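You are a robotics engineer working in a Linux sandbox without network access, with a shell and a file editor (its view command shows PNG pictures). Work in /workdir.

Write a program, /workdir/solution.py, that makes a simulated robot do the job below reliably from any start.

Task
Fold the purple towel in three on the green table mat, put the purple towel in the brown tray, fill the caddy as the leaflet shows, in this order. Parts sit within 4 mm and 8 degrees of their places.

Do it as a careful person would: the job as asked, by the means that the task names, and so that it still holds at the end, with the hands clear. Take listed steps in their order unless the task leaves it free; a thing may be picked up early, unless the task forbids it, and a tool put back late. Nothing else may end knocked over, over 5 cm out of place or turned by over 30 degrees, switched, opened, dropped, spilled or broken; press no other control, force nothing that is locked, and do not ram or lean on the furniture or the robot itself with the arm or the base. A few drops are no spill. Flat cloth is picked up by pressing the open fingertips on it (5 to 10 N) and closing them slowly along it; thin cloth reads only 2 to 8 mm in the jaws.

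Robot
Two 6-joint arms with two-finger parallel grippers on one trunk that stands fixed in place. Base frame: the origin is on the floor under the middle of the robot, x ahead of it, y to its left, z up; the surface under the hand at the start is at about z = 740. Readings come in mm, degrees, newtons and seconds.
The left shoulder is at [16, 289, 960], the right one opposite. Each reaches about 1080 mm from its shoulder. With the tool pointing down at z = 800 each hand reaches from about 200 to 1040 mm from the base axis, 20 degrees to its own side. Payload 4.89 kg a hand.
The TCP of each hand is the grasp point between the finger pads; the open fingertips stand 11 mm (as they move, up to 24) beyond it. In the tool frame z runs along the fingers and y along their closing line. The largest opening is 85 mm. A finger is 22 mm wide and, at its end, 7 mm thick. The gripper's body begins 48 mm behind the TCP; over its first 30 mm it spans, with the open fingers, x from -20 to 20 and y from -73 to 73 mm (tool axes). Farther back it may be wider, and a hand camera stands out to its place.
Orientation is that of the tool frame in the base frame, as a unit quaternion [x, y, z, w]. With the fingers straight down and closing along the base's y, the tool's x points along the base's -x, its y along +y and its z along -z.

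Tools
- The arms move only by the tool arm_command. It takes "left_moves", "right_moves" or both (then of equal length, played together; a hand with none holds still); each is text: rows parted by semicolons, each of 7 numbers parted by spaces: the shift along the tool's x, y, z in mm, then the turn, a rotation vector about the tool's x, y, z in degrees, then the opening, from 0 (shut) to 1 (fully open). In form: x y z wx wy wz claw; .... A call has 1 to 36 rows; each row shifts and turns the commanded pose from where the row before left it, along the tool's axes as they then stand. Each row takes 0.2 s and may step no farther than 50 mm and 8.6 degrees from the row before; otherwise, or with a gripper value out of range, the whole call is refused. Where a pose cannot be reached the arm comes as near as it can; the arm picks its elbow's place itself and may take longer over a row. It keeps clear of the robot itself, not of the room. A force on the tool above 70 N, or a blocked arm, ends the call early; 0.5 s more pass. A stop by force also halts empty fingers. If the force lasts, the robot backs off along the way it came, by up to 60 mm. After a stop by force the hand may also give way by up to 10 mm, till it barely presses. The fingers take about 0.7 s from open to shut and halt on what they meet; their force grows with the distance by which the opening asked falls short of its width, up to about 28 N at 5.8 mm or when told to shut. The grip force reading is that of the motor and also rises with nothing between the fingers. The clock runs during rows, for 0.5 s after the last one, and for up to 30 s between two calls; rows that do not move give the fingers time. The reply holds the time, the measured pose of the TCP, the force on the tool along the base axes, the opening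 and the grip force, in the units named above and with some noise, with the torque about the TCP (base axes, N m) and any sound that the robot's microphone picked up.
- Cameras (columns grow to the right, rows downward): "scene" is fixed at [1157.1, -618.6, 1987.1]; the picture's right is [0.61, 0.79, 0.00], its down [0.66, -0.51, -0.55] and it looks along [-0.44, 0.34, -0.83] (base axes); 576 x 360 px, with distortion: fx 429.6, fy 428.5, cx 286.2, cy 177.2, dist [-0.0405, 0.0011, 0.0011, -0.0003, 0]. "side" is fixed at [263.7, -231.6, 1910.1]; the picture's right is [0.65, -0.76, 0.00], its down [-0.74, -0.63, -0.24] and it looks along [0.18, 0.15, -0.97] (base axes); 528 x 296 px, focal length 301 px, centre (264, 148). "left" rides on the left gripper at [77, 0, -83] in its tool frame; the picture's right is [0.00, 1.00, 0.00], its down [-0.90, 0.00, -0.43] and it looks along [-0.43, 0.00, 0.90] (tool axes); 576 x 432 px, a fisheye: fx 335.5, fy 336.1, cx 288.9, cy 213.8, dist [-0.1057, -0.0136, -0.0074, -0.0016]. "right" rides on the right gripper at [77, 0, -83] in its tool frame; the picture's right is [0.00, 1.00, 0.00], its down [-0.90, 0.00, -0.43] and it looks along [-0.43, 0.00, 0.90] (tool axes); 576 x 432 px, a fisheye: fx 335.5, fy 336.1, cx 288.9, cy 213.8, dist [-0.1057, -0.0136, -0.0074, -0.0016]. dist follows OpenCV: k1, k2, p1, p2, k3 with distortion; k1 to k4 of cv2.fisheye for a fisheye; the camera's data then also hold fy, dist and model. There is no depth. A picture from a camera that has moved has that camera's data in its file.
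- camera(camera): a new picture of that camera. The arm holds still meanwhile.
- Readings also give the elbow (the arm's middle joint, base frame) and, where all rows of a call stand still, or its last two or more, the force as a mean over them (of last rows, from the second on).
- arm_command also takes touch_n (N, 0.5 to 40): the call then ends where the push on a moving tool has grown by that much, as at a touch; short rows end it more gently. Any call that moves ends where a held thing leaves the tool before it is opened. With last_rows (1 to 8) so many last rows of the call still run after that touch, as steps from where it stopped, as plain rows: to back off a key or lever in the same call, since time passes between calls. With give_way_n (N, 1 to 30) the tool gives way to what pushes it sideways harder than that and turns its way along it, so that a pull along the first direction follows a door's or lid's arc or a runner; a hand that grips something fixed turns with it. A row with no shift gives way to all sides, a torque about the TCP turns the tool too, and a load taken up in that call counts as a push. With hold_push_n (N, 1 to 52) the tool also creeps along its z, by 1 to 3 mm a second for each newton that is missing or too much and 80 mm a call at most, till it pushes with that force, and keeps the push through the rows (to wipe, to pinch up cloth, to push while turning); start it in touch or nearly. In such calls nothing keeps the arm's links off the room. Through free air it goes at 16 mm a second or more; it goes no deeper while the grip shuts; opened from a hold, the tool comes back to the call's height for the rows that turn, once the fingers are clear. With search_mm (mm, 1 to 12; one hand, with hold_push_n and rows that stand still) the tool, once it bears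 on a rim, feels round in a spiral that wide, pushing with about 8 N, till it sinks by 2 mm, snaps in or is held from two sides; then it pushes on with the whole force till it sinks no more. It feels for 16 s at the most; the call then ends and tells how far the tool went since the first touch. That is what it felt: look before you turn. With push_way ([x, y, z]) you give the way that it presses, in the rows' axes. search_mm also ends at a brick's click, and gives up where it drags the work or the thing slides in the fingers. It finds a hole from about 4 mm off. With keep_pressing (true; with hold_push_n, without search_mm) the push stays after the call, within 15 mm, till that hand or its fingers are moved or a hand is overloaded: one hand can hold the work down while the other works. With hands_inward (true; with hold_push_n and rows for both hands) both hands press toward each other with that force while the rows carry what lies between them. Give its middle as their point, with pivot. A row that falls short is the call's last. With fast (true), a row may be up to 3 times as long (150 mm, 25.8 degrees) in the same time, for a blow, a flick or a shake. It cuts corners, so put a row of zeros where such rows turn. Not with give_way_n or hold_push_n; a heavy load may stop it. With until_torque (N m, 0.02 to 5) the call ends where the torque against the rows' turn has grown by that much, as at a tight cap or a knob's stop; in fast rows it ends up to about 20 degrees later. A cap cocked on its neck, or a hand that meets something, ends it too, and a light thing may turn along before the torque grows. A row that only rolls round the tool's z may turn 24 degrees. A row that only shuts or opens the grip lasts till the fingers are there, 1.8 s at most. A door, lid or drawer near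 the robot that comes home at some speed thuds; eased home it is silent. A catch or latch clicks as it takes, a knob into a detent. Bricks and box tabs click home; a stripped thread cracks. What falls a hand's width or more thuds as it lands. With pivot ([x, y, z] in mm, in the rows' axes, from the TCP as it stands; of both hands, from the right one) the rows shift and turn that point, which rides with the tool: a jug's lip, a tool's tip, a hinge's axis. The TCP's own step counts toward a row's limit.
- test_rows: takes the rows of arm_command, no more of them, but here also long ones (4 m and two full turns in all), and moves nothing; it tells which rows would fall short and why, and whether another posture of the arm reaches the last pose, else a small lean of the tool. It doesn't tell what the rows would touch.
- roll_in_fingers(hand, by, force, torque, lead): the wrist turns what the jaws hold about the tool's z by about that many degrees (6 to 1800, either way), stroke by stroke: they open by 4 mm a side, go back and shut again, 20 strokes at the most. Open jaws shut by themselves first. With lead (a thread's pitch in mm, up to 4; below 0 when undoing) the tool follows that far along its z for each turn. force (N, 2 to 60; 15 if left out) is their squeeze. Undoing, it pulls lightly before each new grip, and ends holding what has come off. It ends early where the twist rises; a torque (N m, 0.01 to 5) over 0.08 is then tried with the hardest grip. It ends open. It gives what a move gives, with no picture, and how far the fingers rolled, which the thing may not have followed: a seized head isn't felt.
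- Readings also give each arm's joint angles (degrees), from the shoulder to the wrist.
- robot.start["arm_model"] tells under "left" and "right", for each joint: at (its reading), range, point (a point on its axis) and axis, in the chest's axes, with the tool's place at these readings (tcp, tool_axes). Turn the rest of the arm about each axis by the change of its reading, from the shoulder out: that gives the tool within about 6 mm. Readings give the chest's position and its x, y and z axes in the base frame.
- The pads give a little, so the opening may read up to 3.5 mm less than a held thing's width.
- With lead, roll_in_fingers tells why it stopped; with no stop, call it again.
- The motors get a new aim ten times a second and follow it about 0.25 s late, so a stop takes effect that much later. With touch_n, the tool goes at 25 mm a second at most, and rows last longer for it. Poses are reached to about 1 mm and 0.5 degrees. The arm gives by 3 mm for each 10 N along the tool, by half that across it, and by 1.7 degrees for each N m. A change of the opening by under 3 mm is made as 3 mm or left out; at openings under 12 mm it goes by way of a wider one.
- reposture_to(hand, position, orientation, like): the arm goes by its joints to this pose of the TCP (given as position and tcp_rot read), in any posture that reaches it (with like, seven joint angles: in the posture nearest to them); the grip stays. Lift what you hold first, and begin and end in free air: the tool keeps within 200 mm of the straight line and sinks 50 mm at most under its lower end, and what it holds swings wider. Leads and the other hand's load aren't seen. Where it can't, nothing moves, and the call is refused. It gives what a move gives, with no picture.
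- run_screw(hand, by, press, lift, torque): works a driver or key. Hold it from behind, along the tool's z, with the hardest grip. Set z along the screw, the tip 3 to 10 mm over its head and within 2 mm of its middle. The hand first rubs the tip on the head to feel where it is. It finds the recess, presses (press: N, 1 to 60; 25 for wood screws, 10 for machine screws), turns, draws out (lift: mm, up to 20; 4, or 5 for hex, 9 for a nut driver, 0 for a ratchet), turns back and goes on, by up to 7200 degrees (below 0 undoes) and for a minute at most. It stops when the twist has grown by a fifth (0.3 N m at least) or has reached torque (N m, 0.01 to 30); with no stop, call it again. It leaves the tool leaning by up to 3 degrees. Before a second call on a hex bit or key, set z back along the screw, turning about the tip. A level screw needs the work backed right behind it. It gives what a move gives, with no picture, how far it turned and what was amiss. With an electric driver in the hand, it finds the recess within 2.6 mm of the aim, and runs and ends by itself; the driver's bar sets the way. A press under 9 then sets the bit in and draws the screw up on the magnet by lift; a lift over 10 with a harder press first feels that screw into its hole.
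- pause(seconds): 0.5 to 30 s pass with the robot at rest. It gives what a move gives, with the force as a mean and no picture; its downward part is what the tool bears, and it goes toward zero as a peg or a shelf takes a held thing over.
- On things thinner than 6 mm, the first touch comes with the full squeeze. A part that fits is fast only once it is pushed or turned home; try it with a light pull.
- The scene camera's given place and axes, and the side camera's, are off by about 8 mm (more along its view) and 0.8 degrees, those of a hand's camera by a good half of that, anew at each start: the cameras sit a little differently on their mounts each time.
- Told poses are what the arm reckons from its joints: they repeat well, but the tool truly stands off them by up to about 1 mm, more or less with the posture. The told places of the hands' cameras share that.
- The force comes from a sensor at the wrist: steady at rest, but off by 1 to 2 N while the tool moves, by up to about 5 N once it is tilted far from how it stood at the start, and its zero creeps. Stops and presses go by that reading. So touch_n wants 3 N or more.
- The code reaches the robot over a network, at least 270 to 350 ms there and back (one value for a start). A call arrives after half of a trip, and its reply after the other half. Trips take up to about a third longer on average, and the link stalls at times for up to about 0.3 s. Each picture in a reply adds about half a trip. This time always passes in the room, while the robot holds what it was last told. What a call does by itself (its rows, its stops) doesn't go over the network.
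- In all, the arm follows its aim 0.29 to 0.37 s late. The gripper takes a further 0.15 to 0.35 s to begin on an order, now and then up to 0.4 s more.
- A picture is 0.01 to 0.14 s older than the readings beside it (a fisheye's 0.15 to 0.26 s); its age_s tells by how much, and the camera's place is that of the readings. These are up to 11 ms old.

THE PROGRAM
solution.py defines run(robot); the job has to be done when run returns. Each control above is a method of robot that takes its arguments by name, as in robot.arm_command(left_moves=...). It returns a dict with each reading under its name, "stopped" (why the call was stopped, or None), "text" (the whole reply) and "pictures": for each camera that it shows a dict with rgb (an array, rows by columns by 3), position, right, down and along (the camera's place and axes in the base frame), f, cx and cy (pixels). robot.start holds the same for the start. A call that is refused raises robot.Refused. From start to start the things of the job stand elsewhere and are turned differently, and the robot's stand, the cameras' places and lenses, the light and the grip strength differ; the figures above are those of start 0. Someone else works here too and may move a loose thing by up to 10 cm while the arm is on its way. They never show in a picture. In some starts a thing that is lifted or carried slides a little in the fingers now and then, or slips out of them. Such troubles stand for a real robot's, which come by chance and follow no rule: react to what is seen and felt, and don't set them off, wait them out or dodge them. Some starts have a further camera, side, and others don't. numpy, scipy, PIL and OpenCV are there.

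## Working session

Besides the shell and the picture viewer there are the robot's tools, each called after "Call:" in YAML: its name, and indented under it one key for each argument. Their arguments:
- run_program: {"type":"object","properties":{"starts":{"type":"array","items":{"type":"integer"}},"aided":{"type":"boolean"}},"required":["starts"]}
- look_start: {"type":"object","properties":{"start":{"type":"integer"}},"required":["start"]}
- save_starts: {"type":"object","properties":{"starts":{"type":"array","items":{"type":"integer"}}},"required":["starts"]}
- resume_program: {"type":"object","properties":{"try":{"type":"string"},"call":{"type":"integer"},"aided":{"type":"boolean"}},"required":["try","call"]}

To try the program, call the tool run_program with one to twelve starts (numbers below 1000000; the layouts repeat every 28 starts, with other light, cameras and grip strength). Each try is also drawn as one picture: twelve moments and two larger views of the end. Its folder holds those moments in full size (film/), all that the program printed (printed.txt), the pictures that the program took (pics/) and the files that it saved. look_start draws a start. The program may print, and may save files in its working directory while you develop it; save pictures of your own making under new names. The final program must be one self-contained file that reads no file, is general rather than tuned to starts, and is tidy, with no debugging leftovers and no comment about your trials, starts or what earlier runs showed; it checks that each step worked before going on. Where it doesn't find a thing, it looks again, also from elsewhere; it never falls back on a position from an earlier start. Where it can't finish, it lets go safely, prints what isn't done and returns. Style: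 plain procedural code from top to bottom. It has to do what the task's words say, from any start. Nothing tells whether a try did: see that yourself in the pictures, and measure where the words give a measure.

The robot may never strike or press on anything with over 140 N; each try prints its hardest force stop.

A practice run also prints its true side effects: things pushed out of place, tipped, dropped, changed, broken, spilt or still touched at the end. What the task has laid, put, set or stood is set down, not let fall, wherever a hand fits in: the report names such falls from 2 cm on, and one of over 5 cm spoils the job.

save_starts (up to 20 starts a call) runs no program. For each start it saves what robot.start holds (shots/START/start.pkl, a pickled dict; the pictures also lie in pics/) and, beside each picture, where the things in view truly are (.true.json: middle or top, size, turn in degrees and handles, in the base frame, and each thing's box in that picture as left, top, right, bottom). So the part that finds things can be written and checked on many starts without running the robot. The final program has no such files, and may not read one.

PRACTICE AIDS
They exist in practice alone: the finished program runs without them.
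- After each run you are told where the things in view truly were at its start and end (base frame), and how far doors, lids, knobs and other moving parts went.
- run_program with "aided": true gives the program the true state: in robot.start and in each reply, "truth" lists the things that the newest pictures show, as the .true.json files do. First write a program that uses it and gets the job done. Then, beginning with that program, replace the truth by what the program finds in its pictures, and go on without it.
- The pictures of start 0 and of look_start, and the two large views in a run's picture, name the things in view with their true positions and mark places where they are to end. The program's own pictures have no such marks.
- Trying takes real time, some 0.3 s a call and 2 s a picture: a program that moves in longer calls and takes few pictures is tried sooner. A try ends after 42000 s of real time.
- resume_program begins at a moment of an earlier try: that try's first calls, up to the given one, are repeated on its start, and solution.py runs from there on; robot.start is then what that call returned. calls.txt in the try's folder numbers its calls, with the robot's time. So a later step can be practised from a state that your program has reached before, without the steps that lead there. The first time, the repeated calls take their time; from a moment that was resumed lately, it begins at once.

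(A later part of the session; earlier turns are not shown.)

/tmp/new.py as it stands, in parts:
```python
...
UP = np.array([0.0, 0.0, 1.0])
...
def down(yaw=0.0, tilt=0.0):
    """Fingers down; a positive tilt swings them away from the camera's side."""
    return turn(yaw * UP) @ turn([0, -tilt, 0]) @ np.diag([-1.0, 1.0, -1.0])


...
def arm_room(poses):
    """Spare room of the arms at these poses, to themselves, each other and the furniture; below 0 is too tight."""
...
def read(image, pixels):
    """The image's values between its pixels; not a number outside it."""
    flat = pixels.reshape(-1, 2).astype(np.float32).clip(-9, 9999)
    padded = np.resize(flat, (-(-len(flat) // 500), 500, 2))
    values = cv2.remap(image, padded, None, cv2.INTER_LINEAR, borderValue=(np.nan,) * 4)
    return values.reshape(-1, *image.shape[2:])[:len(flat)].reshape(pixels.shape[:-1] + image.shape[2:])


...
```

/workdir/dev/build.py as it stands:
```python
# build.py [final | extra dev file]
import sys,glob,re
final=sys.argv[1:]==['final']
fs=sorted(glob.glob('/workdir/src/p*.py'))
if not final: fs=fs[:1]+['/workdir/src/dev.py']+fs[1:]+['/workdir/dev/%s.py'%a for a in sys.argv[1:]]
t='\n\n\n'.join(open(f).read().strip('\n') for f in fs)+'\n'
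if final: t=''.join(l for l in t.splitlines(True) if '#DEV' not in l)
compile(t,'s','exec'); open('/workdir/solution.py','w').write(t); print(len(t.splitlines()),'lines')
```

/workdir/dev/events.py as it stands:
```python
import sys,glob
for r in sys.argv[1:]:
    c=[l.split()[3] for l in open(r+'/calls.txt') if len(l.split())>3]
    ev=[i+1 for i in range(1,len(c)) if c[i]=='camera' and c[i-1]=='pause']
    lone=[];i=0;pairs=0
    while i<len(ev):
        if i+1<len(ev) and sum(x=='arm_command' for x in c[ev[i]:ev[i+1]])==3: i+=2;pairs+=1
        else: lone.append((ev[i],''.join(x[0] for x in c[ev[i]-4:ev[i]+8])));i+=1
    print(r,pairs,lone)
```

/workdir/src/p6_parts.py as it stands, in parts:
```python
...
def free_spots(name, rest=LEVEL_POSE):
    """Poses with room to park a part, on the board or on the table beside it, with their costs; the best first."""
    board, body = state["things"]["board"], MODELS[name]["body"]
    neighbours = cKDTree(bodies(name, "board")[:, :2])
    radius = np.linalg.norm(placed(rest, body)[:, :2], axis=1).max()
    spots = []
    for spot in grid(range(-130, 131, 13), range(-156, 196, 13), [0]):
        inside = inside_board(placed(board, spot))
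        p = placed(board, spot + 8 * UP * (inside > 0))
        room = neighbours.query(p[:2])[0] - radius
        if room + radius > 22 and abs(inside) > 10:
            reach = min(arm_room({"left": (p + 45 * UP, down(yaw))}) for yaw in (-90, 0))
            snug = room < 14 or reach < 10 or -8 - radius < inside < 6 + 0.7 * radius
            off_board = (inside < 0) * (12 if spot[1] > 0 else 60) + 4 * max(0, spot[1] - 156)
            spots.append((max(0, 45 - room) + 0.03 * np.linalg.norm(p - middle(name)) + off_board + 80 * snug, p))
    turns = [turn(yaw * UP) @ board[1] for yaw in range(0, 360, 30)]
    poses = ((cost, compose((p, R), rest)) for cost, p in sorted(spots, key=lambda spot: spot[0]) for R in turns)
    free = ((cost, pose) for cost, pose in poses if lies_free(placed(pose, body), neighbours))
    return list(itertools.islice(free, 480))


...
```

```bash
cd /workdir && python3 - <<'EOF'
t=open('src/p6_parts.py').read()
a=t.index('        if room + radius > 22'); b=t.index('            off_board = (inside')
new='''        reach = [arm_room({"left": (p + 45 * UP, down(yaw))}) for yaw in (-90, 0)]
        if room + radius > 22 and abs(inside) > 10 and max(reach) > 10:
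            snug = room < 14 or min(reach) < 10 or -8 - radius < inside < 6 + 0.7 * radius
'''
open('src/p6_parts.py','w').write(t[:a]+new+t[b:])
EOF
python3 dev/build.py final; cp solution.py /tmp/new.py; awk 'length>120' solution.py; sed -n '/^def in_the_way/,/^def handier_spots/p' solution.py
export OMP_NUM_THREADS=1 OPENBLAS_NUM_THREADS=1; python3 dev/park2.py /tmp/new.py 0 98 > /tmp/p_a.txt & python3 dev/park2.py /tmp/new.py 98 98 > /tmp/p_new.txt; wait; cat /tmp/p_a.txt /tmp/p_new.txt
```

```text
1674 lines
def in_the_way(points, margin=10):
    return state["lanes"].query(points, distance_upper_bound=margin)[0].min() < margin


def inside_board(points):
    """How far each point lies within the board's edge; below 0 is beside the board."""
    return ((155, 90) - abs(placed(inverse(state["things"]["board"]), points))[..., :2]).min(-1)


def lies_free(points, neighbours):
    """Whether a body lies wholly on or beside the board, apart from its neighbours and out of the way."""
    inside = inside_board(points)
    flat = inside.min() > 2 or inside.max() < -8
    return flat and neighbours.query(points[:, :2])[0].min() > 14 and not in_the_way(points, 14)


def free_spots(name, rest=LEVEL_POSE):
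    """Poses with room to park a part, on the board or on the table beside it, with their costs; the best first."""
    board, body = state["things"]["board"], MODELS[name]["body"]
    neighbours = cKDTree(bodies(name, "board")[:, :2])
    radius = np.linalg.norm(placed(rest, body)[:, :2], axis=1).max()
    spots = []
    for spot in grid(range(-130, 131, 13), range(-156, 196, 13), [0]):
        inside = inside_board(placed(board, spot))
        p = placed(board, spot + 8 * UP * (inside > 0))
        room = neighbours.query(p[:2])[0] - radius
        reach = [arm_room({"left": (p + 45 * UP, down(yaw))}) for yaw in (-90, 0)]
        if room + radius > 22 and abs(inside) > 10 and max(reach) > 10:
            snug = room < 14 or min(reach) < 10 or -8 - radius < inside < 6 + 0.7 * radius
            off_board = (inside < 0) * (12 if spot[1] > 0 else 60) + 4 * max(0, spot[1] - 156)
            spots.append((max(0, 45 - room) + 0.03 * np.linalg.norm(p - middle(name)) + off_board + 80 * snug, p))
    turns = [turn(yaw * UP) @ board[1] for yaw in range(0, 360, 30)]
    poses = ((cost, compose((p, R), rest)) for cost, p in sorted(spots, key=lambda spot: spot[0]) for R in turns)
    free = ((cost, pose) for cost, pose in poses if lies_free(placed(pose, body), neighbours))
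    return list(itertools.islice(free, 480))


def handier_spots(name, hand):
no place in 0 of 95 217s worst 5.2s
no place in 0 of 94 204s worst 2.3s
```

```bash
cd /workdir && cat > dev/ends.py <<'EOF'
# last right-hand (towel in tray) and last left-hand (caddy) picture of each run
import sys,glob,cv2,numpy as np
tiles=[]
for r in sys.argv[1:]:
    ims=[cv2.imread(sorted(glob.glob(r+'/pics/*_%s.png'%h))[-1]) for h in('right','left')]
    im=np.hstack([cv2.resize(i[30:340,110:470],(290,250)) for i in ims]); cv2.putText(im,r.split('start')[1],(4,18),0,0.6,(0,255,255),2); tiles.append(im)
while len(tiles)%3: tiles.append(tiles[0]*0)
cv2.imwrite('/tmp/m.png',np.vstack([np.hstack(tiles[i:i+3]) for i in range(0,len(tiles),3)]))
EOF
python3 dev/ends.py runs/100_* $(ls -d runs/101_* | grep -v 14290); cat dev/chk.py
```

```text
import sys, numpy as np
from scipy.optimize import least_squares
from scipy.spatial.transform import Rotation as Ro
# rows: start  caddy(x y z yaw) drainer(x y z yaw) soap(x y z yaw) orange(xyz) green(xyz) blue(xyz)
N=np.array([[0,-25,6],[0,-25,23],[-45,34,34],[0,34,34],[45,34,34.]])
for line in sys.stdin:
    v=list(map(float,line.split()))
    if not v: continue
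    c,yaw=np.array(v[1:4]),v[4]
    P=np.array([v[5:8],v[9:12],v[13:16],v[16:19],v[19:22]])-c
    f=lambda t:((P@(Ro.from_rotvec([t[0],t[1],0],degrees=True)*Ro.from_euler('z',yaw,degrees=True)).as_matrix())-N)
    t=least_squares(lambda t:f(t)[:,2],[0,0]).x
    e=np.linalg.norm(f(t),axis=1)
    print(int(v[0]),'tilt %.1f'%np.hypot(*t),'err',e.round(1),'yaw',[(a-yaw+90)%180-90 for a in (v[8],v[12])])
```

View /tmp/m.png

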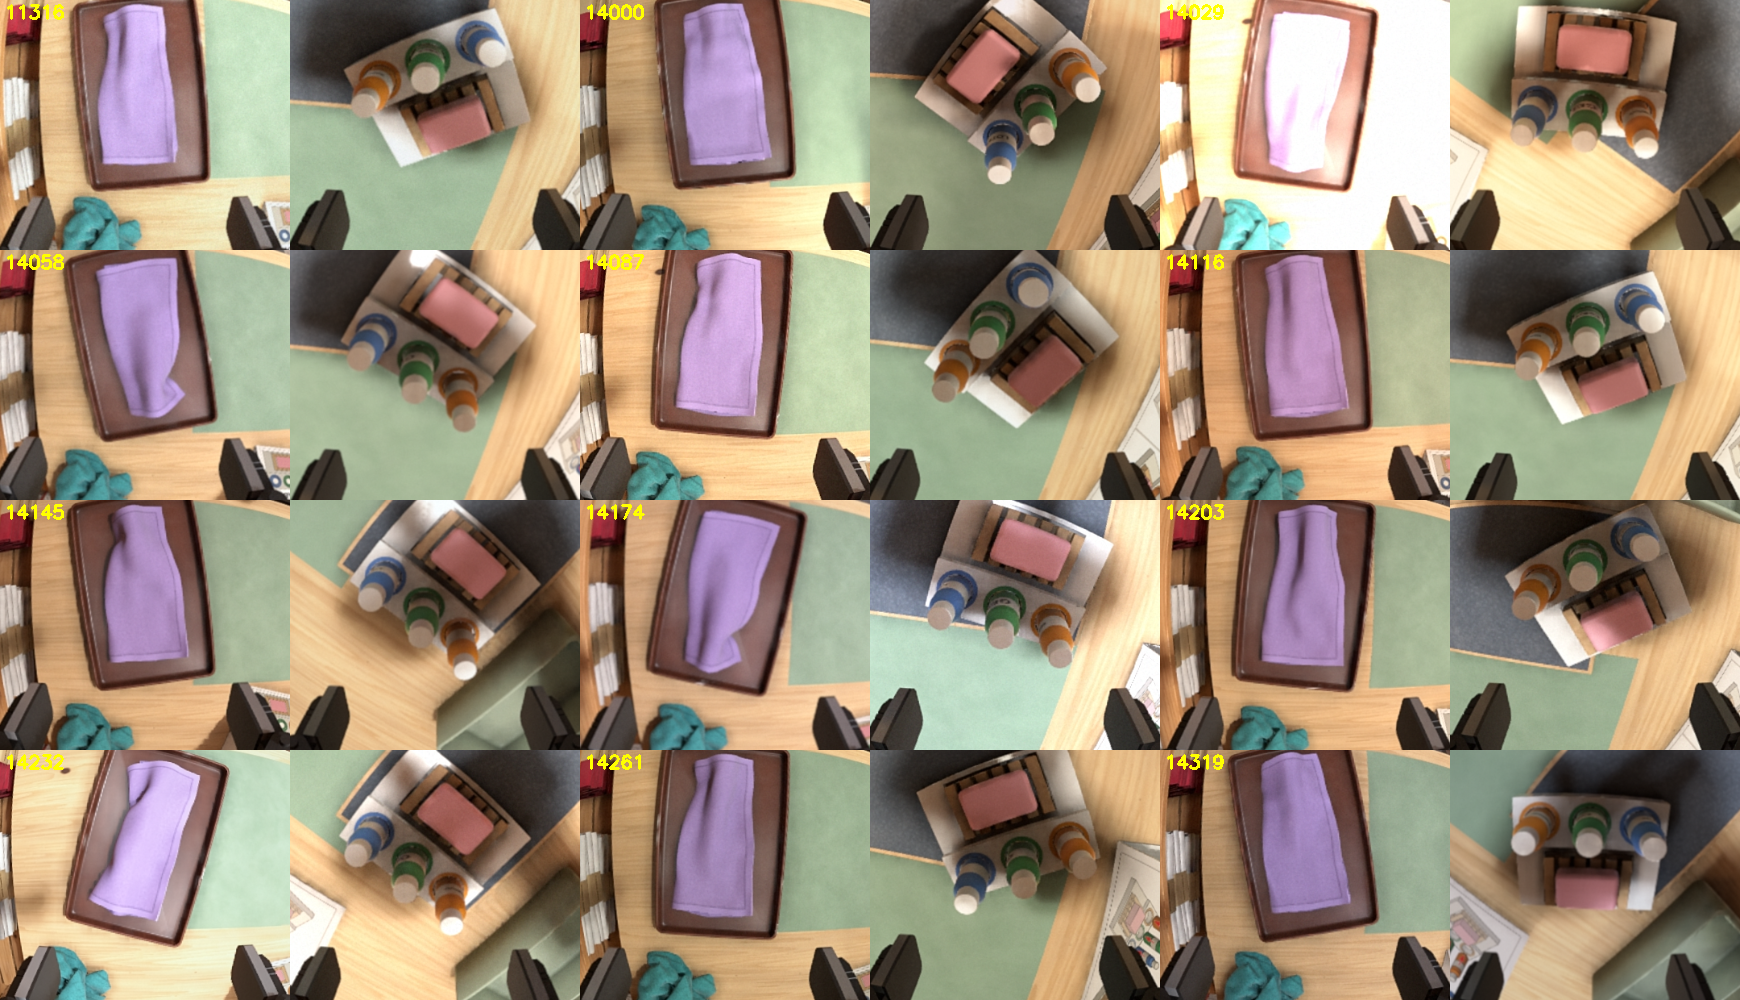

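Call:
run_program:
  starts: [14290]

```text
start 14290: the program ran to its end; ended at 623 s after 300 calls; force stops 0; side effects: none; picture: runs/103_start14290/film.png
truly, at the start (base frame, mm): purple towel middle [555.0, -159.0, 743.0], its own corners [[399.0, -383.0, 744.0], [697.0, -386.0, 743.0], [705.0, 56.0, 745.0], [407.0, 59.0, 743.0]], 100% lying open; green table mat top [555.0, -160.0, 740.0], turned -90.0 degrees; tray top [579.0, -542.0, 745.0], turned -84.0 degrees; white soap caddy middle [674.0, 206.0, 759.0], turned -159.0 degrees; slatted drainer middle [386.0, 88.0, 753.0], turned -77.0 degrees; pink soap middle [534.0, 27.0, 755.0], turned 73.0 degrees; small orange bottle middle [461.0, 115.0, 761.0], turned 4.0 degrees; small green bottle middle [543.0, 100.0, 784.0], turned -172.0 degrees; small blue bottle middle [455.0, 315.0, 753.0], turned 0.0 degrees; caddy board middle [540.0, 185.0, 744.0], turned -90.0 degrees; brown tray middle [579.0, -542.0, 754.0], turned -84.0 degrees; green linen box middle [693.0, 376.0, 775.0], turned -90.0 degrees; leaflet middle [896.0, -44.0, 873.0], turned -92.0 degrees
truly, at the end (base frame, mm): purple towel middle [578.0, -532.0, 760.0], its own corners [[417.0, -490.0, 748.0], [708.0, -446.0, 774.0], [711.0, -581.0, 755.0], [446.0, -606.0, 754.0]], 30% lying open; green table mat top [555.0, -160.0, 740.0], turned -90.0 degrees; tray top [579.0, -542.0, 745.0], turned -84.0 degrees; white soap caddy middle [674.0, 205.0, 759.0], turned -159.0 degrees; slatted drainer middle [666.0, 228.0, 765.0], turned -160.0 degrees; pink soap middle [667.0, 228.0, 782.0], turned 20.0 degrees; small orange bottle middle [729.0, 189.0, 793.0], turned 66.0 degrees; small green bottle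 middle [687.0, 173.0, 793.0], turned 176.0 degrees; small blue bottle middle [645.0, 158.0, 793.0], turned 48.0 degrees; brown tray middle [579.0, -542.0, 754.0], turned -84.0 degrees; green linen box middle [693.0, 376.0, 775.0], turned -90.0 degrees; caddy board middle [540.0, 185.0, 744.0], turned -90.0 degrees
Done: the towel lies folded in the tray and the caddy is filled.
```

Call:
run_program:
  starts: [14348,14377,14406,14435,14464,14493,14522,14551,14580,14609,14638,14667]

```text
start 14348: the program ran to its end; ended at 661 s after 320 calls; force stops 0; side effects: none; picture: runs/104_start14348/film.png
truly, at the start (base frame, mm): purple towel middle [555.0, -109.0, 743.0], its own corners [[399.0, -333.0, 744.0], [697.0, -336.0, 743.0], [705.0, 106.0, 745.0], [407.0, 109.0, 743.0]], 100% lying open; green table mat top [555.0, -110.0, 740.0], turned -90.0 degrees; tray top [562.0, -470.0, 745.0], turned -86.0 degrees; white soap caddy middle [695.0, 214.0, 759.0], turned -88.0 degrees; slatted drainer middle [376.0, 289.0, 755.0], turned 36.0 degrees; pink soap middle [559.0, 204.0, 757.0], turned 165.0 degrees; small orange bottle middle [484.0, 82.0, 781.0], turned -62.0 degrees; small green bottle middle [562.0, 88.0, 781.0], turned -98.0 degrees; small blue bottle middle [568.0, 313.0, 784.0], turned -35.0 degrees; green linen box middle [710.0, 420.0, 775.0], turned -90.0 degrees; caddy board middle [540.0, 235.0, 744.0], turned -90.0 degrees; leaflet middle [922.0, 57.0, 873.0], turned -75.0 degrees; brown tray middle [562.0, -470.0, 754.0], turned -86.0 degrees
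truly, at the end (base frame, mm): purple towel middle [558.0, -473.0, 759.0], its own corners [[401.0, -435.0, 748.0], [695.0, -393.0, 776.0], [703.0, -517.0, 755.0], [418.0, -524.0, 753.0]], 31% lying open; green table mat top [555.0, -110.0, 740.0], turned -90.0 degrees; tray top [562.0, -470.0, 745.0], turned -86.0 degrees; white soap caddy middle [696.0, 214.0, 759.0], turned -88.0 degrees; slatted drainer middle [674.0, 213.0, 768.0], turned 92.0 degrees; pink soap middle [677.0, 213.0, 785.0], turned 92.0 degrees; small orange bottle middle [734.0, 260.0, 788.0], turned -101.0 degrees; small green bottle middle [734.0, 215.0, 788.0], turned -70.0 degrees; small blue bottle middle [736.0, 171.0, 788.0], turned -92.0 degrees; brown tray middle [562.0, -470.0, 754.0], turned -86.0 degrees; caddy board middle [540.0, 235.0, 744.0], turned -90.0 degrees; green linen box middle [710.0, 420.0, 775.0], turned -90.0 degrees; banded pack of pillowcases middle [478.0, -886.0, 967.0], turned 179.0 degrees; banded pack of pillowcases middle [478.0, -886.0, 932.0], turned -178.0 degrees; banded pack of pillowcases middle [477.0, -886.0, 897.0], turned -178.0 degrees
Done: the towel lies folded in the tray and the caddy is filled.

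start 14377: the program ran to its end; ended at 559 s after 260 calls; force stops 0; side effects: none; picture: runs/104_start14377/film.png
truly, at the start (base frame, mm): purple towel middle [505.0, -209.0, 743.0], its own corners [[349.0, -433.0, 744.0], [647.0, -436.0, 743.0], [655.0, 6.0, 744.0], [357.0, 9.0, 743.0]], 100% lying open; green table mat top [505.0, -210.0, 740.0], turned -90.0 degrees; tray top [509.0, -591.0, 745.0], turned -78.0 degrees; white soap caddy middle [635.0, 137.0, 759.0], turned -2.0 degrees; slatted drainer middle [352.0, 223.0, 756.0], turned 73.0 degrees; pink soap middle [476.0, 61.0, 757.0], turned -98.0 degrees; small orange bottle middle [420.0, -21.0, 781.0], turned 119.0 degrees; small green bottle middle [546.0, -14.0, 757.0], turned 180.0 degrees; small blue bottle middle [328.0, 47.0, 784.0], turned 87.0 degrees; caddy board middle [475.0, 139.0, 744.0], turned -88.0 degrees; brown tray middle [509.0, -591.0, 754.0], turned -78.0 degrees; green linen box middle [660.0, 320.0, 775.0], turned -90.0 degrees; leaflet middle [876.0, -125.0, 873.0], turned -94.0 degrees
truly, at the end (base frame, mm): purple towel middle [502.0, -588.0, 759.0], its own corners [[340.0, -562.0, 748.0], [627.0, -494.0, 780.0], [643.0, -621.0, 755.0], [370.0, -668.0, 754.0]], 31% lying open; green table mat top [505.0, -210.0, 740.0], turned -90.0 degrees; tray top [509.0, -591.0, 745.0], turned -78.0 degrees; white soap caddy middle [635.0, 138.0, 758.0], turned -2.0 degrees; slatted drainer middle [636.0, 113.0, 765.0], turned 179.0 degrees; pink soap middle [638.0, 113.0, 782.0], turned 179.0 degrees; small orange bottle middle [595.0, 172.0, 797.0], turned 105.0 degrees; small green bottle middle [640.0, 172.0, 792.0], turned -144.0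 degrees; small blue bottle middle [685.0, 171.0, 787.0], turned 86.0 degrees; brown tray middle [509.0, -591.0, 754.0], turned -78.0 degrees; green linen box middle [660.0, 320.0, 775.0], turned -90.0 degrees; caddy board middle [475.0, 139.0, 744.0], turned -88.0 degrees
Done: the towel lies folded in the tray and the caddy is filled.

start 14406: the program ran to its end; ended at 544 s after 248 calls; force stops 0; side effects: none; picture: runs/104_start14406/film.png
truly, at the start (base frame, mm): purple towel middle [405.0, -159.0, 743.0], its own corners [[249.0, -383.0, 744.0], [547.0, -386.0, 743.0], [555.0, 56.0, 745.0], [257.0, 59.0, 743.0]], 100% lying open; green table mat top [405.0, -160.0, 740.0], turned -90.0 degrees; tray top [423.0, -556.0, 745.0], turned -83.0 degrees; white soap caddy middle [500.0, 182.0, 759.0], turned -92.0 degrees; slatted drainer middle [303.0, 260.0, 756.0], turned 24.0 degrees; pink soap middle [329.0, 117.0, 757.0], turned -121.0 degrees; small orange bottle middle [431.0, 28.0, 781.0], turned -104.0 degrees; small green bottle middle [340.0, 49.0, 781.0], turned -60.0 degrees; small blue bottle middle [397.0, 247.0, 784.0], turned 175.0 degrees; leaflet middle [754.0, -2.0, 873.0], turned -71.0 degrees; caddy board middle [408.0, 184.0, 744.0], turned -92.0 degrees; green linen box middle [560.0, 370.0, 775.0], turned -90.0 degrees; brown tray middle [423.0, -556.0, 754.0], turned -83.0 degrees
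truly, at the end (base frame, mm): purple towel middle [421.0, -553.0, 758.0], its own corners [[257.0, -518.0, 748.0], [544.0, -453.0, 770.0], [572.0, -592.0, 756.0], [300.0, -618.0, 756.0]], 33% lying open; green table mat top [405.0, -160.0, 740.0], turned -90.0 degrees; tray top [423.0, -556.0, 745.0], turned -83.0 degrees; white soap caddy middle [500.0, 182.0, 759.0], turned -92.0 degrees; slatted drainer middle [476.0, 182.0, 765.0], turned 89.0 degrees; pink soap middle [476.0, 183.0, 782.0], turned -92.0 degrees; small orange bottle middle [536.0, 226.0, 793.0], turned -140.0 degrees; small green bottle middle [535.0, 181.0, 793.0], turned -2.0 degrees; small blue bottle middle [534.0, 135.0, 793.0], turned 113.0 degrees; brown tray middle [423.0, -556.0, 754.0], turned -83.0 degrees; green linen box middle [560.0, 370.0, 775.0], turned -90.0 degrees; caddy board middle [408.0, 184.0, 744.0], turned -92.0 degrees; teal t-shirt middle [740.0, -663.0, 770.0], its own corners (two of the hem, then the upper outer ends) [[686.0, -679.0, 741.0], [698.0, -617.0, 741.0], [722.0, -567.0, 741.0], [785.0, -681.0, 741.0]], the middle of its top edge [728.0, -612.0, 773.0], 21% lying open
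Done: the towel lies folded in the tray and the caddy is filled.

start 14435: the program ran to its end; ended at 528 s after 236 calls; force stops 0; side effects: none; picture: runs/104_start14435/film.png
truly, at the start (base frame, mm): purple towel middle [405.0, -159.0, 743.0], its own corners [[249.0, -383.0, 744.0], [547.0, -386.0, 743.0], [552.0, 56.0, 744.0], [258.0, 59.0, 743.0]], 100% lying open; green table mat top [405.0, -160.0, 740.0], turned -90.0 degrees; tray top [404.0, -529.0, 745.0], turned -82.0 degrees; white soap caddy middle [482.0, 185.0, 759.0], turned -90.0 degrees; slatted drainer middle [249.0, 244.0, 756.0], turned -72.0 degrees; pink soap middle [318.0, 133.0, 757.0], turned 83.0 degrees; small orange bottle middle [462.0, 83.0, 762.0], turned -78.0 degrees; small green bottle middle [358.0, 195.0, 784.0], turned 97.0 degrees; small blue bottle middle [350.0, 247.0, 784.0], turned -90.0 degrees; green linen box middle [559.0, 371.0, 775.0], turned -92.0 degrees; leaflet middle [752.0, -44.0, 873.0], turned -76.0 degrees; caddy board middle [390.0, 185.0, 744.0], turned -90.0 degrees; brown tray middle [404.0, -529.0, 754.0], turned -82.0 degrees
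truly, at the end (base frame, mm): purple towel middle [400.0, -530.0, 757.0], its own corners [[241.0, -485.0, 748.0], [533.0, -445.0, 779.0], [544.0, -573.0, 756.0], [263.0, -602.0, 753.0]], 34% lying open; green table mat top [405.0, -160.0, 740.0], turned -90.0 degrees; tray top [404.0, -529.0, 745.0], turned -82.0 degrees; white soap caddy middle [482.0, 185.0, 759.0], turned -90.0 degrees; slatted drainer middle [457.0, 185.0, 765.0], turned -90.0 degrees; pink soap middle [457.0, 186.0, 782.0], turned 90.0 degrees; small orange bottle middle [517.0, 230.0, 793.0], turned -143.0 degrees; small green bottle middle [516.0, 185.0, 793.0], turned 99.0 degrees; small blue bottle middle [516.0, 140.0, 793.0], turned -149.0 degrees; brown tray middle [404.0, -529.0, 754.0], turned -82.0 degrees; green linen box middle [559.0, 371.0, 775.0], turned -92.0 degrees; caddy board middle [390.0, 185.0, 744.0], turned -90.0 degrees; teal t-shirt middle [740.0, -663.0, 770.0], its own corners (two of the hem, then the upper outer ends) [[686.0, -679.0, 741.0], [699.0, -616.0, 741.0], [722.0, -567.0, 741.0], [785.0, -680.0, 741.0]], the middle of its top edge [728.0, -612.0, 773.0], 21% lying open
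Done: the towel lies folded in the tray and the caddy is filled.

start 14464: the program ran to its end; ended at 595 s after 270 calls; force stops 0; side effects: none; picture: runs/104_start14464/film.png
truly, at the start (base frame, mm): purple towel middle [555.0, -109.0, 743.0], its own corners [[399.0, -333.0, 744.0], [697.0, -336.0, 743.0], [705.0, 106.0, 745.0], [407.0, 109.0, 742.0]], 100% lying open; green table mat top [555.0, -110.0, 740.0], turned -90.0 degrees; tray top [540.0, -508.0, 745.0], turned -94.0 degrees; white soap caddy middle [647.0, 152.0, 759.0], turned -85.0 degrees; slatted drainer middle [405.0, 286.0, 756.0], turned 102.0 degrees; pink soap middle [422.0, 180.0, 757.0], turned 0.0 degrees; small orange bottle middle [540.0, 152.0, 784.0], turned -107.0 degrees; small green bottle middle [413.0, 98.0, 781.0], turned 20.0 degrees; small blue bottle middle [604.0, 263.0, 784.0], turned -64.0 degrees; green linen box middle [634.0, 423.0, 775.0], turned -87.0 degrees; caddy board middle [540.0, 235.0, 744.0], turned -90.0 degrees; leaflet middle [912.0, 57.0, 873.0], turned -90.0 degrees; brown tray middle [540.0, -508.0, 754.0], turned -94.0 degrees
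truly, at the end (base frame, mm): purple towel middle [536.0, -502.0, 758.0], its own corners [[385.0, -430.0, 748.0], [679.0, -434.0, 780.0], [673.0, -570.0, 755.0], [384.0, -534.0, 753.0]], 33% lying open; green table mat top [555.0, -110.0, 740.0], turned -90.0 degrees; tray top [540.0, -508.0, 745.0], turned -94.0 degrees; white soap caddy middle [647.0, 152.0, 759.0], turned -85.0 degrees; slatted drainer middle [622.0, 150.0, 765.0], turned 95.0 degrees; pink soap middle [623.0, 149.0, 782.0], turned -85.0 degrees; small orange bottle middle [677.0, 199.0, 793.0], turned -151.0 degrees; small green bottle middle [681.0, 155.0, 793.0], turned 20.0 degrees; small blue bottle middle [685.0, 110.0, 793.0], turned -118.0 degrees; brown tray middle [540.0, -508.0, 754.0], turned -94.0 degrees; green linen box middle [634.0, 423.0, 775.0], turned -87.0 degrees; caddy board middle [540.0, 235.0, 744.0], turned -90.0 degrees; banded pack of pillowcases middle [478.0, -886.0, 967.0], turned 179.0 degrees; banded pack of pillowcases middle [478.0, -886.0, 932.0], turned -178.0 degrees; banded pack of pillowcases middle [477.0, -886.0, 897.0], turned -178.0 degrees
Done: the towel lies folded in the tray and the caddy is filled.

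start 14493: the program ran to its end; ended at 604 s after 282 calls; force stops 0; side effects: none; picture: runs/104_start14493/film.png
truly, at the start (base frame, mm): purple towel middle [555.0, -59.0, 743.0], its own corners [[399.0, -283.0, 744.0], [697.0, -284.0, 746.0], [705.0, 156.0, 745.0], [406.0, 159.0, 743.0]], 100% lying open; green table mat top [555.0, -60.0, 740.0], turned -90.0 degrees; tray top [552.0, -415.0, 745.0], turned -86.0 degrees; white soap caddy middle [667.0, 256.0, 759.0], turned -71.0 degrees; slatted drainer middle [388.0, 290.0, 756.0], turned -68.0 degrees; pink soap middle [455.0, 130.0, 755.0], turned -31.0 degrees; small orange bottle middle [495.0, 301.0, 784.0], turned -54.0 degrees; small green bottle middle [550.0, 154.0, 781.0], turned -134.0 degrees; small blue bottle middle [529.0, 417.0, 753.0], turned -179.0 degrees; green linen box middle [711.0, 466.0, 775.0], turned -91.0 degrees; caddy board middle [540.0, 285.0, 744.0], turned -90.0 degrees; brown tray middle [552.0, -415.0, 754.0], turned -86.0 degrees
truly, at the end (base frame, mm): purple towel middle [554.0, -414.0, 757.0], its own corners [[395.0, -369.0, 748.0], [686.0, -328.0, 781.0], [702.0, -459.0, 756.0], [422.0, -482.0, 753.0]], 33% lying open; green table mat top [555.0, -60.0, 740.0], turned -90.0 degrees; tray top [552.0, -415.0, 745.0], turned -86.0 degrees; white soap caddy middle [667.0, 256.0, 759.0], turned -71.0 degrees; slatted drainer middle [643.0, 246.0, 765.0], turned -71.0 degrees; pink soap middle [645.0, 247.0, 782.0], turned -71.0 degrees; small orange bottle middle [684.0, 310.0, 793.0], turned -95.0 degrees; small green bottle middle [700.0, 268.0, 793.0], turned -128.0 degrees; small blue bottle middle [713.0, 225.0, 793.0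], turned 172.0 degrees; brown tray middle [552.0, -415.0, 754.0], turned -86.0 degrees; caddy board middle [540.0, 285.0, 744.0], turned -90.0 degrees; green linen box middle [711.0, 466.0, 775.0], turned -91.0 degrees; banded pack of pillowcases middle [478.0, -836.0, 967.0], turned 179.0 degrees; banded pack of pillowcases middle [478.0, -836.0, 932.0], turned -178.0 degrees; banded pack of pillowcases middle [478.0, -836.0, 897.0], turned -178.0 degrees
Done: the towel lies folded in the tray and the caddy is filled.

start 14522: the program ran to its end; ended at 570 s after 261 calls; force stops 0; side effects: none; picture: runs/104_start14522/film.png
truly, at the start (base frame, mm): purple towel middle [455.0, -109.0, 743.0], its own corners [[299.0, -333.0, 744.0], [597.0, -336.0, 743.0], [605.0, 106.0, 744.0], [307.0, 109.0, 743.0]], 100% lying open; green table mat top [455.0, -110.0, 740.0], turned -90.0 degrees; tray top [457.0, -491.0, 745.0], turned -77.0 degrees; white soap caddy middle [520.0, 195.0, 759.0], turned -121.0 degrees; slatted drainer middle [325.0, 278.0, 756.0], turned -89.0 degrees; pink soap middle [321.0, 87.0, 755.0], turned -82.0 degrees; small orange bottle middle [392.0, 248.0, 784.0], turned 36.0 degrees; small green bottle middle [357.0, 197.0, 784.0], turned -171.0 degrees; small blue bottle middle [388.0, 376.0, 753.0], turned -179.0 degrees; green linen box middle [610.0, 420.0, 775.0], turned -90.0 degrees; leaflet middle [805.0, 52.0, 873.0], turned -87.0 degrees; caddy board middle [444.0, 241.0, 744.0], turned -89.0 degrees; brown tray middle [457.0, -491.0, 754.0], turned -77.0 degrees; teal t-shirt middle [790.0, -613.0, 770.0], its own corners (two of the hem, then the upper outer ends) [[736.0, -629.0, 741.0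], [748.0, -567.0, 741.0], [772.0, -517.0, 741.0], [835.0, -631.0, 741.0]], the middle of its top edge [778.0, -562.0, 773.0], 21% lying open
truly, at the end (base frame, mm): purple towel middle [451.0, -486.0, 760.0], its own corners [[292.0, -478.0, 748.0], [566.0, -376.0, 786.0], [601.0, -481.0, 764.0], [333.0, -567.0, 755.0]], 31% lying open; green table mat top [455.0, -110.0, 740.0], turned -90.0 degrees; tray top [457.0, -491.0, 745.0], turned -77.0 degrees; white soap caddy middle [520.0, 194.0, 759.0], turned -121.0 degrees; slatted drainer middle [499.0, 207.0, 765.0], turned -121.0 degrees; pink soap middle [500.0, 208.0, 782.0], turned -122.0 degrees; small orange bottle middle [573.0, 215.0, 793.0], turned 104.0 degrees; small green bottle middle [549.0, 177.0, 793.0], turned -175.0 degrees; small blue bottle middle [525.0, 138.0, 793.0], turned -58.0 degrees; brown tray middle [457.0, -491.0, 754.0], turned -77.0 degrees; green linen box middle [610.0, 420.0, 775.0], turned -90.0 degrees; caddy board middle [444.0, 241.0, 744.0], turned -89.0 degrees; banded pack of pillowcases middle [378.0, -886.0, 967.0], turned 179.0 degrees; banded pack of pillowcases middle [378.0, -886.0, 932.0], turned -178.0 degrees; banded pack of pillowcases middle [377.0, -886.0, 897.0], turned -178.0 degrees; teal t-shirt middle [790.0, -613.0, 770.0], its own corners (two of the hem, then the upper outer ends) [[736.0, -629.0, 741.0], [748.0, -567.0, 741.0], [772.0, -517.0, 741.0], [835.0, -631.0, 741.0]], the middle of its top edge [778.0, -562.0, 773.0], 21% lying open
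Done: the towel lies folded in the tray and the caddy is filled.

start 14551: the program ran to its end; ended at 662 s after 300 calls; force stops 0; side effects: none; picture: runs/104_start14551/film.png
truly, at the start (base frame, mm): purple towel middle [605.0, -209.0, 743.0], its own corners [[449.0, -433.0, 744.0], [747.0, -436.0, 743.0], [755.0, 6.0, 744.0], [457.0, 9.0, 743.0]], 100% lying open; green table mat top [605.0, -210.0, 740.0], turned -90.0 degrees; tray top [618.0, -591.0, 745.0], turned -95.0 degrees; white soap caddy middle [749.0, 98.0, 759.0], turned -109.0 degrees; slatted drainer middle [476.0, 220.0, 756.0], turned 71.0 degrees; pink soap middle [546.0, 130.0, 757.0], turned -27.0 degrees; small orange bottle middle [621.0, 1.0, 781.0], turned 153.0 degrees; small green bottle middle [469.0, 74.0, 784.0], turned 39.0 degrees; small blue bottle middle [399.0, 138.0, 753.0], turned -90.0 degrees; caddy board middle [590.0, 135.0, 744.0], turned -90.0 degrees; green linen box middle [737.0, 313.0, 775.0], turned -90.0 degrees; brown tray middle [618.0, -591.0, 754.0], turned -95.0 degrees; leaflet middle [963.0, -58.0, 873.0], turned -96.0 degrees
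truly, at the end (base frame, mm): purple towel middle [621.0, -584.0, 758.0], its own corners [[481.0, -500.0, 763.0], [763.0, -542.0, 755.0], [753.0, -636.0, 755.0], [466.0, -606.0, 756.0]], 31% lying open; green table mat top [605.0, -210.0, 740.0], turned -90.0 degrees; tray top [618.0, -591.0, 745.0], turned -95.0 degrees; white soap caddy middle [750.0, 98.0, 759.0], turned -109.0 degrees; slatted drainer middle [728.0, 106.0, 767.0], turned 71.0 degrees; pink soap middle [729.0, 105.0, 784.0], turned -109.0 degrees; small orange bottle middle [800.0, 130.0, 788.0], turned -134.0 degrees; small green bottle middle [786.0, 86.0, 789.0], turned 34.0 degrees; small blue bottle middle [771.0, 44.0, 791.0], turned 85.0 degrees; brown tray middle [618.0, -591.0, 754.0], turned -95.0 degrees; green linen box middle [737.0, 313.0, 775.0], turned -90.0 degrees; caddy board middle [590.0, 135.0, 744.0], turned -90.0 degrees
Done: the towel lies folded in the tray and the caddy is filled.

start 14580: the program ran to its end; ended at 655 s after 282 calls; force stops 0; side effects: none; picture: runs/104_start14580/film.png
truly, at the start (base frame, mm): purple towel middle [505.0, -209.0, 743.0], its own corners [[349.0, -433.0, 744.0], [647.0, -436.0, 743.0], [655.0, 6.0, 743.0], [357.0, 9.0, 743.0]], 100% lying open; green table mat top [505.0, -210.0, 740.0], turned -90.0 degrees; tray top [524.0, -615.0, 745.0], turned -96.0 degrees; white soap caddy middle [597.0, 36.0, 759.0], turned 174.0 degrees; slatted drainer middle [357.0, 200.0, 756.0], turned 3.0 degrees; pink soap middle [372.0, 80.0, 757.0], turned 0.0 degrees; small orange bottle middle [379.0, -16.0, 781.0], turned 141.0 degrees; small green bottle middle [486.0, 78.0, 784.0], turned -18.0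 degrees; small blue bottle middle [585.0, 190.0, 784.0], turned 51.0 degrees; caddy board middle [490.0, 135.0, 744.0], turned -90.0 degrees; brown tray middle [524.0, -615.0, 754.0], turned -96.0 degrees; green linen box middle [669.0, 314.0, 775.0], turned -92.0 degrees; leaflet middle [873.0, -125.0, 873.0], turned -77.0 degrees
truly, at the end (base frame, mm): purple towel middle [515.0, -623.0, 758.0], its own corners [[368.0, -543.0, 749.0], [665.0, -559.0, 770.0], [652.0, -695.0, 755.0], [375.0, -651.0, 755.0]], 32% lying open; green table mat top [505.0, -210.0, 740.0], turned -90.0 degrees; tray top [524.0, -615.0, 745.0], turned -96.0 degrees; white soap caddy middle [597.0, 35.0, 758.0], turned 175.0 degrees; slatted drainer middle [599.0, 61.0, 767.0], turned -6.0 degrees; pink soap middle [599.0, 58.0, 784.0], turned -6.0 degrees; small orange bottle middle [638.0, -7.0, 788.0], turned 135.0 degrees; small green bottle middle [593.0, -2.0, 788.0], turned -15.0 degrees; small blue bottle middle [549.0, 2.0, 789.0], turned 74.0 degrees; brown tray middle [524.0, -615.0, 754.0], turned -96.0 degrees; green linen box middle [669.0, 314.0, 775.0], turned -92.0 degrees; caddy board middle [490.0, 135.0, 744.0], turned -90.0 degrees
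Done: the towel lies folded in the tray and the caddy is filled.

start 14609: the program ran to its end; ended at 528 s after 246 calls; force stops 0; side effects: none; picture: runs/104_start14609/film.png
truly, at the start (base frame, mm): purple towel middle [555.0, -159.0, 743.0], its own corners [[399.0, -383.0, 744.0], [697.0, -386.0, 743.0], [705.0, 56.0, 745.0], [407.0, 59.0, 743.0]], 100% lying open; green table mat top [555.0, -160.0, 740.0], turned -90.0 degrees; tray top [568.0, -557.0, 745.0], turned -76.0 degrees; white soap caddy middle [695.0, 164.0, 759.0], turned 159.0 degrees; slatted drainer middle [422.0, 225.0, 756.0], turned -90.0 degrees; pink soap middle [570.0, 28.0, 755.0], turned -143.0 degrees; small orange bottle middle [430.0, 27.0, 781.0], turned -56.0 degrees; small green bottle middle [466.0, 148.0, 784.0], turned 159.0 degrees; small blue bottle middle [493.0, 213.0, 784.0], turned 127.0 degrees; caddy board middle [540.0, 185.0, 744.0], turned -90.0 degrees; brown tray middle [568.0, -557.0, 754.0], turned -76.0 degrees; green linen box middle [710.0, 370.0, 775.0], turned -90.0 degrees; leaflet middle [905.0, 1.0, 873.0], turned -91.0 degrees; teal t-shirt middle [890.0, -663.0, 770.0], its own corners (two of the hem, then the upper outer ends) [[836.0, -679.0, 741.0], [848.0, -617.0, 741.0], [872.0, -567.0, 741.0], [935.0, -681.0, 741.0]], the middle of its top edge [878.0, -612.0, 773.0], 21% lying open
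truly, at the end (base frame, mm): purple towel middle [565.0, -568.0, 758.0], its own corners [[402.0, -535.0, 748.0], [692.0, -471.0, 775.0], [719.0, -596.0, 755.0], [430.0, -629.0, 755.0]], 33% lying open; green table mat top [555.0, -160.0, 740.0], turned -90.0 degrees; tray top [568.0, -557.0, 745.0], turned -76.0 degrees; white soap caddy middle [695.0, 164.0, 759.0], turned 159.0 degrees; slatted drainer middle [704.0, 187.0, 765.0], turned -21.0 degrees; pink soap middle [704.0, 186.0, 782.0], turned 159.0 degrees; small orange bottle middle [725.0, 116.0, 793.0], turned -60.0 degrees; small green bottle middle [683.0, 133.0, 793.0], turned 168.0 degrees; small blue bottle middle [641.0, 149.0, 793.0], turned 121.0 degrees; brown tray middle [568.0, -557.0, 754.0], turned -76.0 degrees; green linen box middle [710.0, 370.0, 775.0], turned -90.0 degrees; caddy board middle [540.0, 185.0, 744.0], turned -90.0 degrees
Done: the towel lies folded in the tray and the caddy is filled.

start 14638: the program ran to its end; ended at 554 s after 269 calls; force stops 0; side effects: none; picture: runs/104_start14638/film.png
truly, at the start (base frame, mm): purple towel middle [555.0, -109.0, 743.0], its own corners [[399.0, -333.0, 744.0], [697.0, -336.0, 743.0], [705.0, 106.0, 745.0], [406.0, 109.0, 743.0]], 100% lying open; green table mat top [555.0, -110.0, 740.0], turned -90.0 degrees; tray top [546.0, -527.0, 745.0], turned -94.0 degrees; white soap caddy middle [632.0, 235.0, 759.0], turned -90.0 degrees; slatted drainer middle [421.0, 327.0, 756.0], turned 124.0 degrees; pink soap middle [437.0, 121.0, 756.0], turned 110.0 degrees; small orange bottle middle [524.0, 77.0, 781.0], turned -38.0 degrees; small green bottle middle [521.0, 171.0, 784.0],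 turned 78.0 degrees; small blue bottle middle [532.0, 263.0, 784.0], turned -118.0 degrees; caddy board middle [540.0, 235.0, 744.0], turned -90.0 degrees; green linen box middle [706.0, 420.0, 775.0], turned -95.0 degrees; brown tray middle [546.0, -527.0, 754.0], turned -94.0 degrees
truly, at the end (base frame, mm): purple towel middle [542.0, -528.0, 758.0], its own corners [[395.0, -452.0, 748.0], [689.0, -467.0, 770.0], [679.0, -596.0, 755.0], [395.0, -556.0, 752.0]], 33% lying open; green table mat top [555.0, -110.0, 740.0], turned -90.0 degrees; tray top [546.0, -527.0, 745.0], turned -94.0 degrees; white soap caddy middle [632.0, 235.0, 759.0], turned -90.0 degrees; slatted drainer middle [607.0, 236.0, 765.0], turned 90.0 degrees; pink soap middle [607.0, 235.0, 782.0], turned 90.0 degrees; small orange bottle middle [666.0, 280.0, 793.0], turned -82.0 degrees; small green bottle middle [666.0, 236.0, 793.0], turned 79.0 degrees; small blue bottle middle [666.0, 190.0, 793.0], turned -42.0 degrees; brown tray middle [546.0, -527.0, 754.0], turned -94.0 degrees; caddy board middle [540.0, 235.0, 744.0], turned -90.0 degrees; green linen box middle [706.0, 420.0, 775.0], turned -95.0 degrees; banded pack of pillowcases middle [478.0, -886.0, 967.0], turned 179.0 degrees; banded pack of pillowcases middle [478.0, -886.0, 932.0], turned -178.0 degrees; banded pack of pillowcases middle [478.0, -886.0, 897.0], turned -178.0 degrees
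Done: the towel lies folded in the tray and the caddy is filled.

start 14667: the program ran to its end; ended at 644 s after 287 calls; force stops 0; side effects: none; picture: runs/104_start14667/film.png
truly, at the start (base frame, mm): purple towel middle [554.0, -209.0, 747.0], its own corners [[408.0, -426.0, 764.0], [698.0, -427.0, 766.0], [703.0, 5.0, 744.0], [410.0, 2.0, 761.0]], 98% lying open; green table mat top [555.0, -210.0, 740.0], turned -90.0 degrees; tray top [561.0, -514.0, 745.0], turned -105.0 degrees; white soap caddy middle [675.0, 98.0, 759.0], turned 34.0 degrees; slatted drainer middle [378.0, 166.0, 753.0], turned 120.0 degrees; pink soap middle [456.0, -19.0, 749.0], turned -171.0 degrees; small orange bottle middle [471.0, 121.0, 784.0], turned 65.0 degrees; small green bottle middle [549.0, 4.0, 757.0], turned 1.0 degrees; small blue bottle middle [522.0, 193.0, 784.0], turned -108.0 degrees; caddy board middle [546.0, 135.0, 744.0], turned -89.0 degrees; brown tray middle [561.0, -514.0, 754.0], turned -105.0 degrees; green linen box middle [710.0, 320.0, 775.0], turned -90.0 degrees
truly, at the end (base frame, mm): purple towel middle [557.0, -529.0, 757.0], its own corners [[425.0, -421.0, 748.0], [714.0, -487.0, 753.0], [679.0, -623.0, 756.0], [410.0, -538.0, 754.0]], 34% lying open; green table mat top [555.0, -210.0, 740.0], turned -90.0 degrees; tray top [561.0, -514.0, 745.0], turned -105.0 degrees; white soap caddy middle [675.0, 98.0, 759.0], turned 34.0 degrees; slatted drainer middle [689.0, 78.0, 765.0], turned 34.0 degrees; pink soap middle [689.0, 77.0, 782.0], turned -147.0 degrees; small orange bottle middle [619.0, 101.0, 793.0], turned 99.0 degrees; small green bottle middle [656.0, 127.0, 793.0], turned -48.0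 degrees; small blue bottle middle [693.0, 151.0, 793.0], turned -74.0 degrees; brown tray middle [561.0, -514.0, 754.0], turned -105.0 degrees; green linen box middle [710.0, 320.0, 775.0], turned -90.0 degrees; caddy board middle [546.0, 135.0, 744.0], turned -89.0 degrees
Done: the towel lies folded in the tray and the caddy is filled.
```

```bash
cd /workdir && cp solution.py /tmp/solution_104.py && rm -rf /tmp/src_bak_104 && cp -r src /tmp/src_bak_104 && python3 dev/chk.py <<'EOF'
14290 674 205 759 -159 666 228 765 -160 667 228 782 20 729 189 793 687 173 793 645 158 793
14348 696 214 759 -88 674 213 768 92 677 213 785 92 734 260 788 734 215 788 736 171 788
14377 635 138 758 -2 636 113 765 179 638 113 782 179 595 172 797 640 172 792 685 171 787
14406 500 182 759 -92 476 182 765 89 476 183 782 -92 536 226 793 535 181 793 534 135 793
14435 482 185 759 -90 457 185 765 -90 457 186 782 90 517 230 793 516 185 793 516 140 793
14464 647 152 759 -85 622 150 765 95 623 149 782 -85 677 199 793 681 155 793 685 110 793
14493 667 256 759 -71 643 246 765 -71 645 247 782 -71 684 310 793 700 268 793 713 225 793
14522 520 194 759 -121 499 207 765 -121 500 208 782 -122 573 215 793 549 177 793 525 138 793
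14551 750 98 759 -109 728 106 767 71 729 105 784 -109 800 130 788 786 86 789 771 44 791
14580 597 35 758 175 599 61 767 -6 599 58 784 -6 638 -7 788 593 -2 788 549 2 789
14609 695 164 759 159 704 187 765 -21 704 186 782 159 725 116 793 683 133 793 641 149 793
14638 632 235 759 -90 607 236 765 90 607 235 782 90 666 280 793 666 236 793 666 190 793
14667 675 98 759 34 689 78 765 34 689 77 782 -147 619 101 793 656 127 793 693 151 793
EOF
python3 dev/events.py runs/103_* runs/104_* | sed "s/([0-9]*, 'aapc*apaaa[a-z]*'),* *//g"; python3 dev/ends.py runs/104_*
```

```text
14290 tilt 0.0 err [1.  2.  0.9 0.9 1.2] yaw [-1.0, -1.0]
14348 tilt 7.9 err [2.  2.6 1.3 0.4 0.7] yaw [0.0, 0.0]
14377 tilt 6.3 err [1.5 1.6 1.8 0.5 0.7] yaw [1.0, 1.0]
14406 tilt 0.0 err [1.3 1.  0.5 1.  1.8] yaw [1.0, 0.0]
14435 tilt 0.0 err [0. 1. 1. 0. 0.] yaw [0.0, 0.0]
14464 tilt 0.0 err [0.2 1.2 0.8 0.1 0.2] yaw [0.0, 0.0]
14493 tilt 0.0 err [1.9 1.9 0.6 1.3 0.9] yaw [0.0, 0.0]
14522 tilt 0.0 err [0.4 1.8 0.7 0.5 1. ] yaw [0.0, -1.0]
14551 tilt 5.9 err [1.  1.2 0.5 1.2 0.4] yaw [0.0, 0.0]
14580 tilt 6.1 err [1.9 0.9 1.2 1.1 0.6] yaw [-1.0, -1.0]
14609 tilt 0.0 err [0.3 1.3 0.2 0.8 0.6] yaw [0.0, 0.0]
14638 tilt 0.0 err [1. 0. 0. 1. 0.] yaw [0.0, 0.0]
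14667 tilt 0.0 err [0.7 0.3 0.3 0.8 0.5] yaw [0.0, -1.0]
runs/103_start14290 9 []
runs/104_start14348 9 [(166, 'aapcaaapaaca')]
runs/104_start14377 7 [(147, 'aapcacacacaa')]
runs/104_start14406 7 []
runs/104_start14435 6 []
runs/104_start14464 7 []
runs/104_start14493 8 []
runs/104_start14522 7 []
runs/104_start14551 8 []
runs/104_start14580 7 [(161, 'capcaapaaaca')]
runs/104_start14609 7 []
runs/104_start14638 8 []
runs/104_start14667 7 []
```

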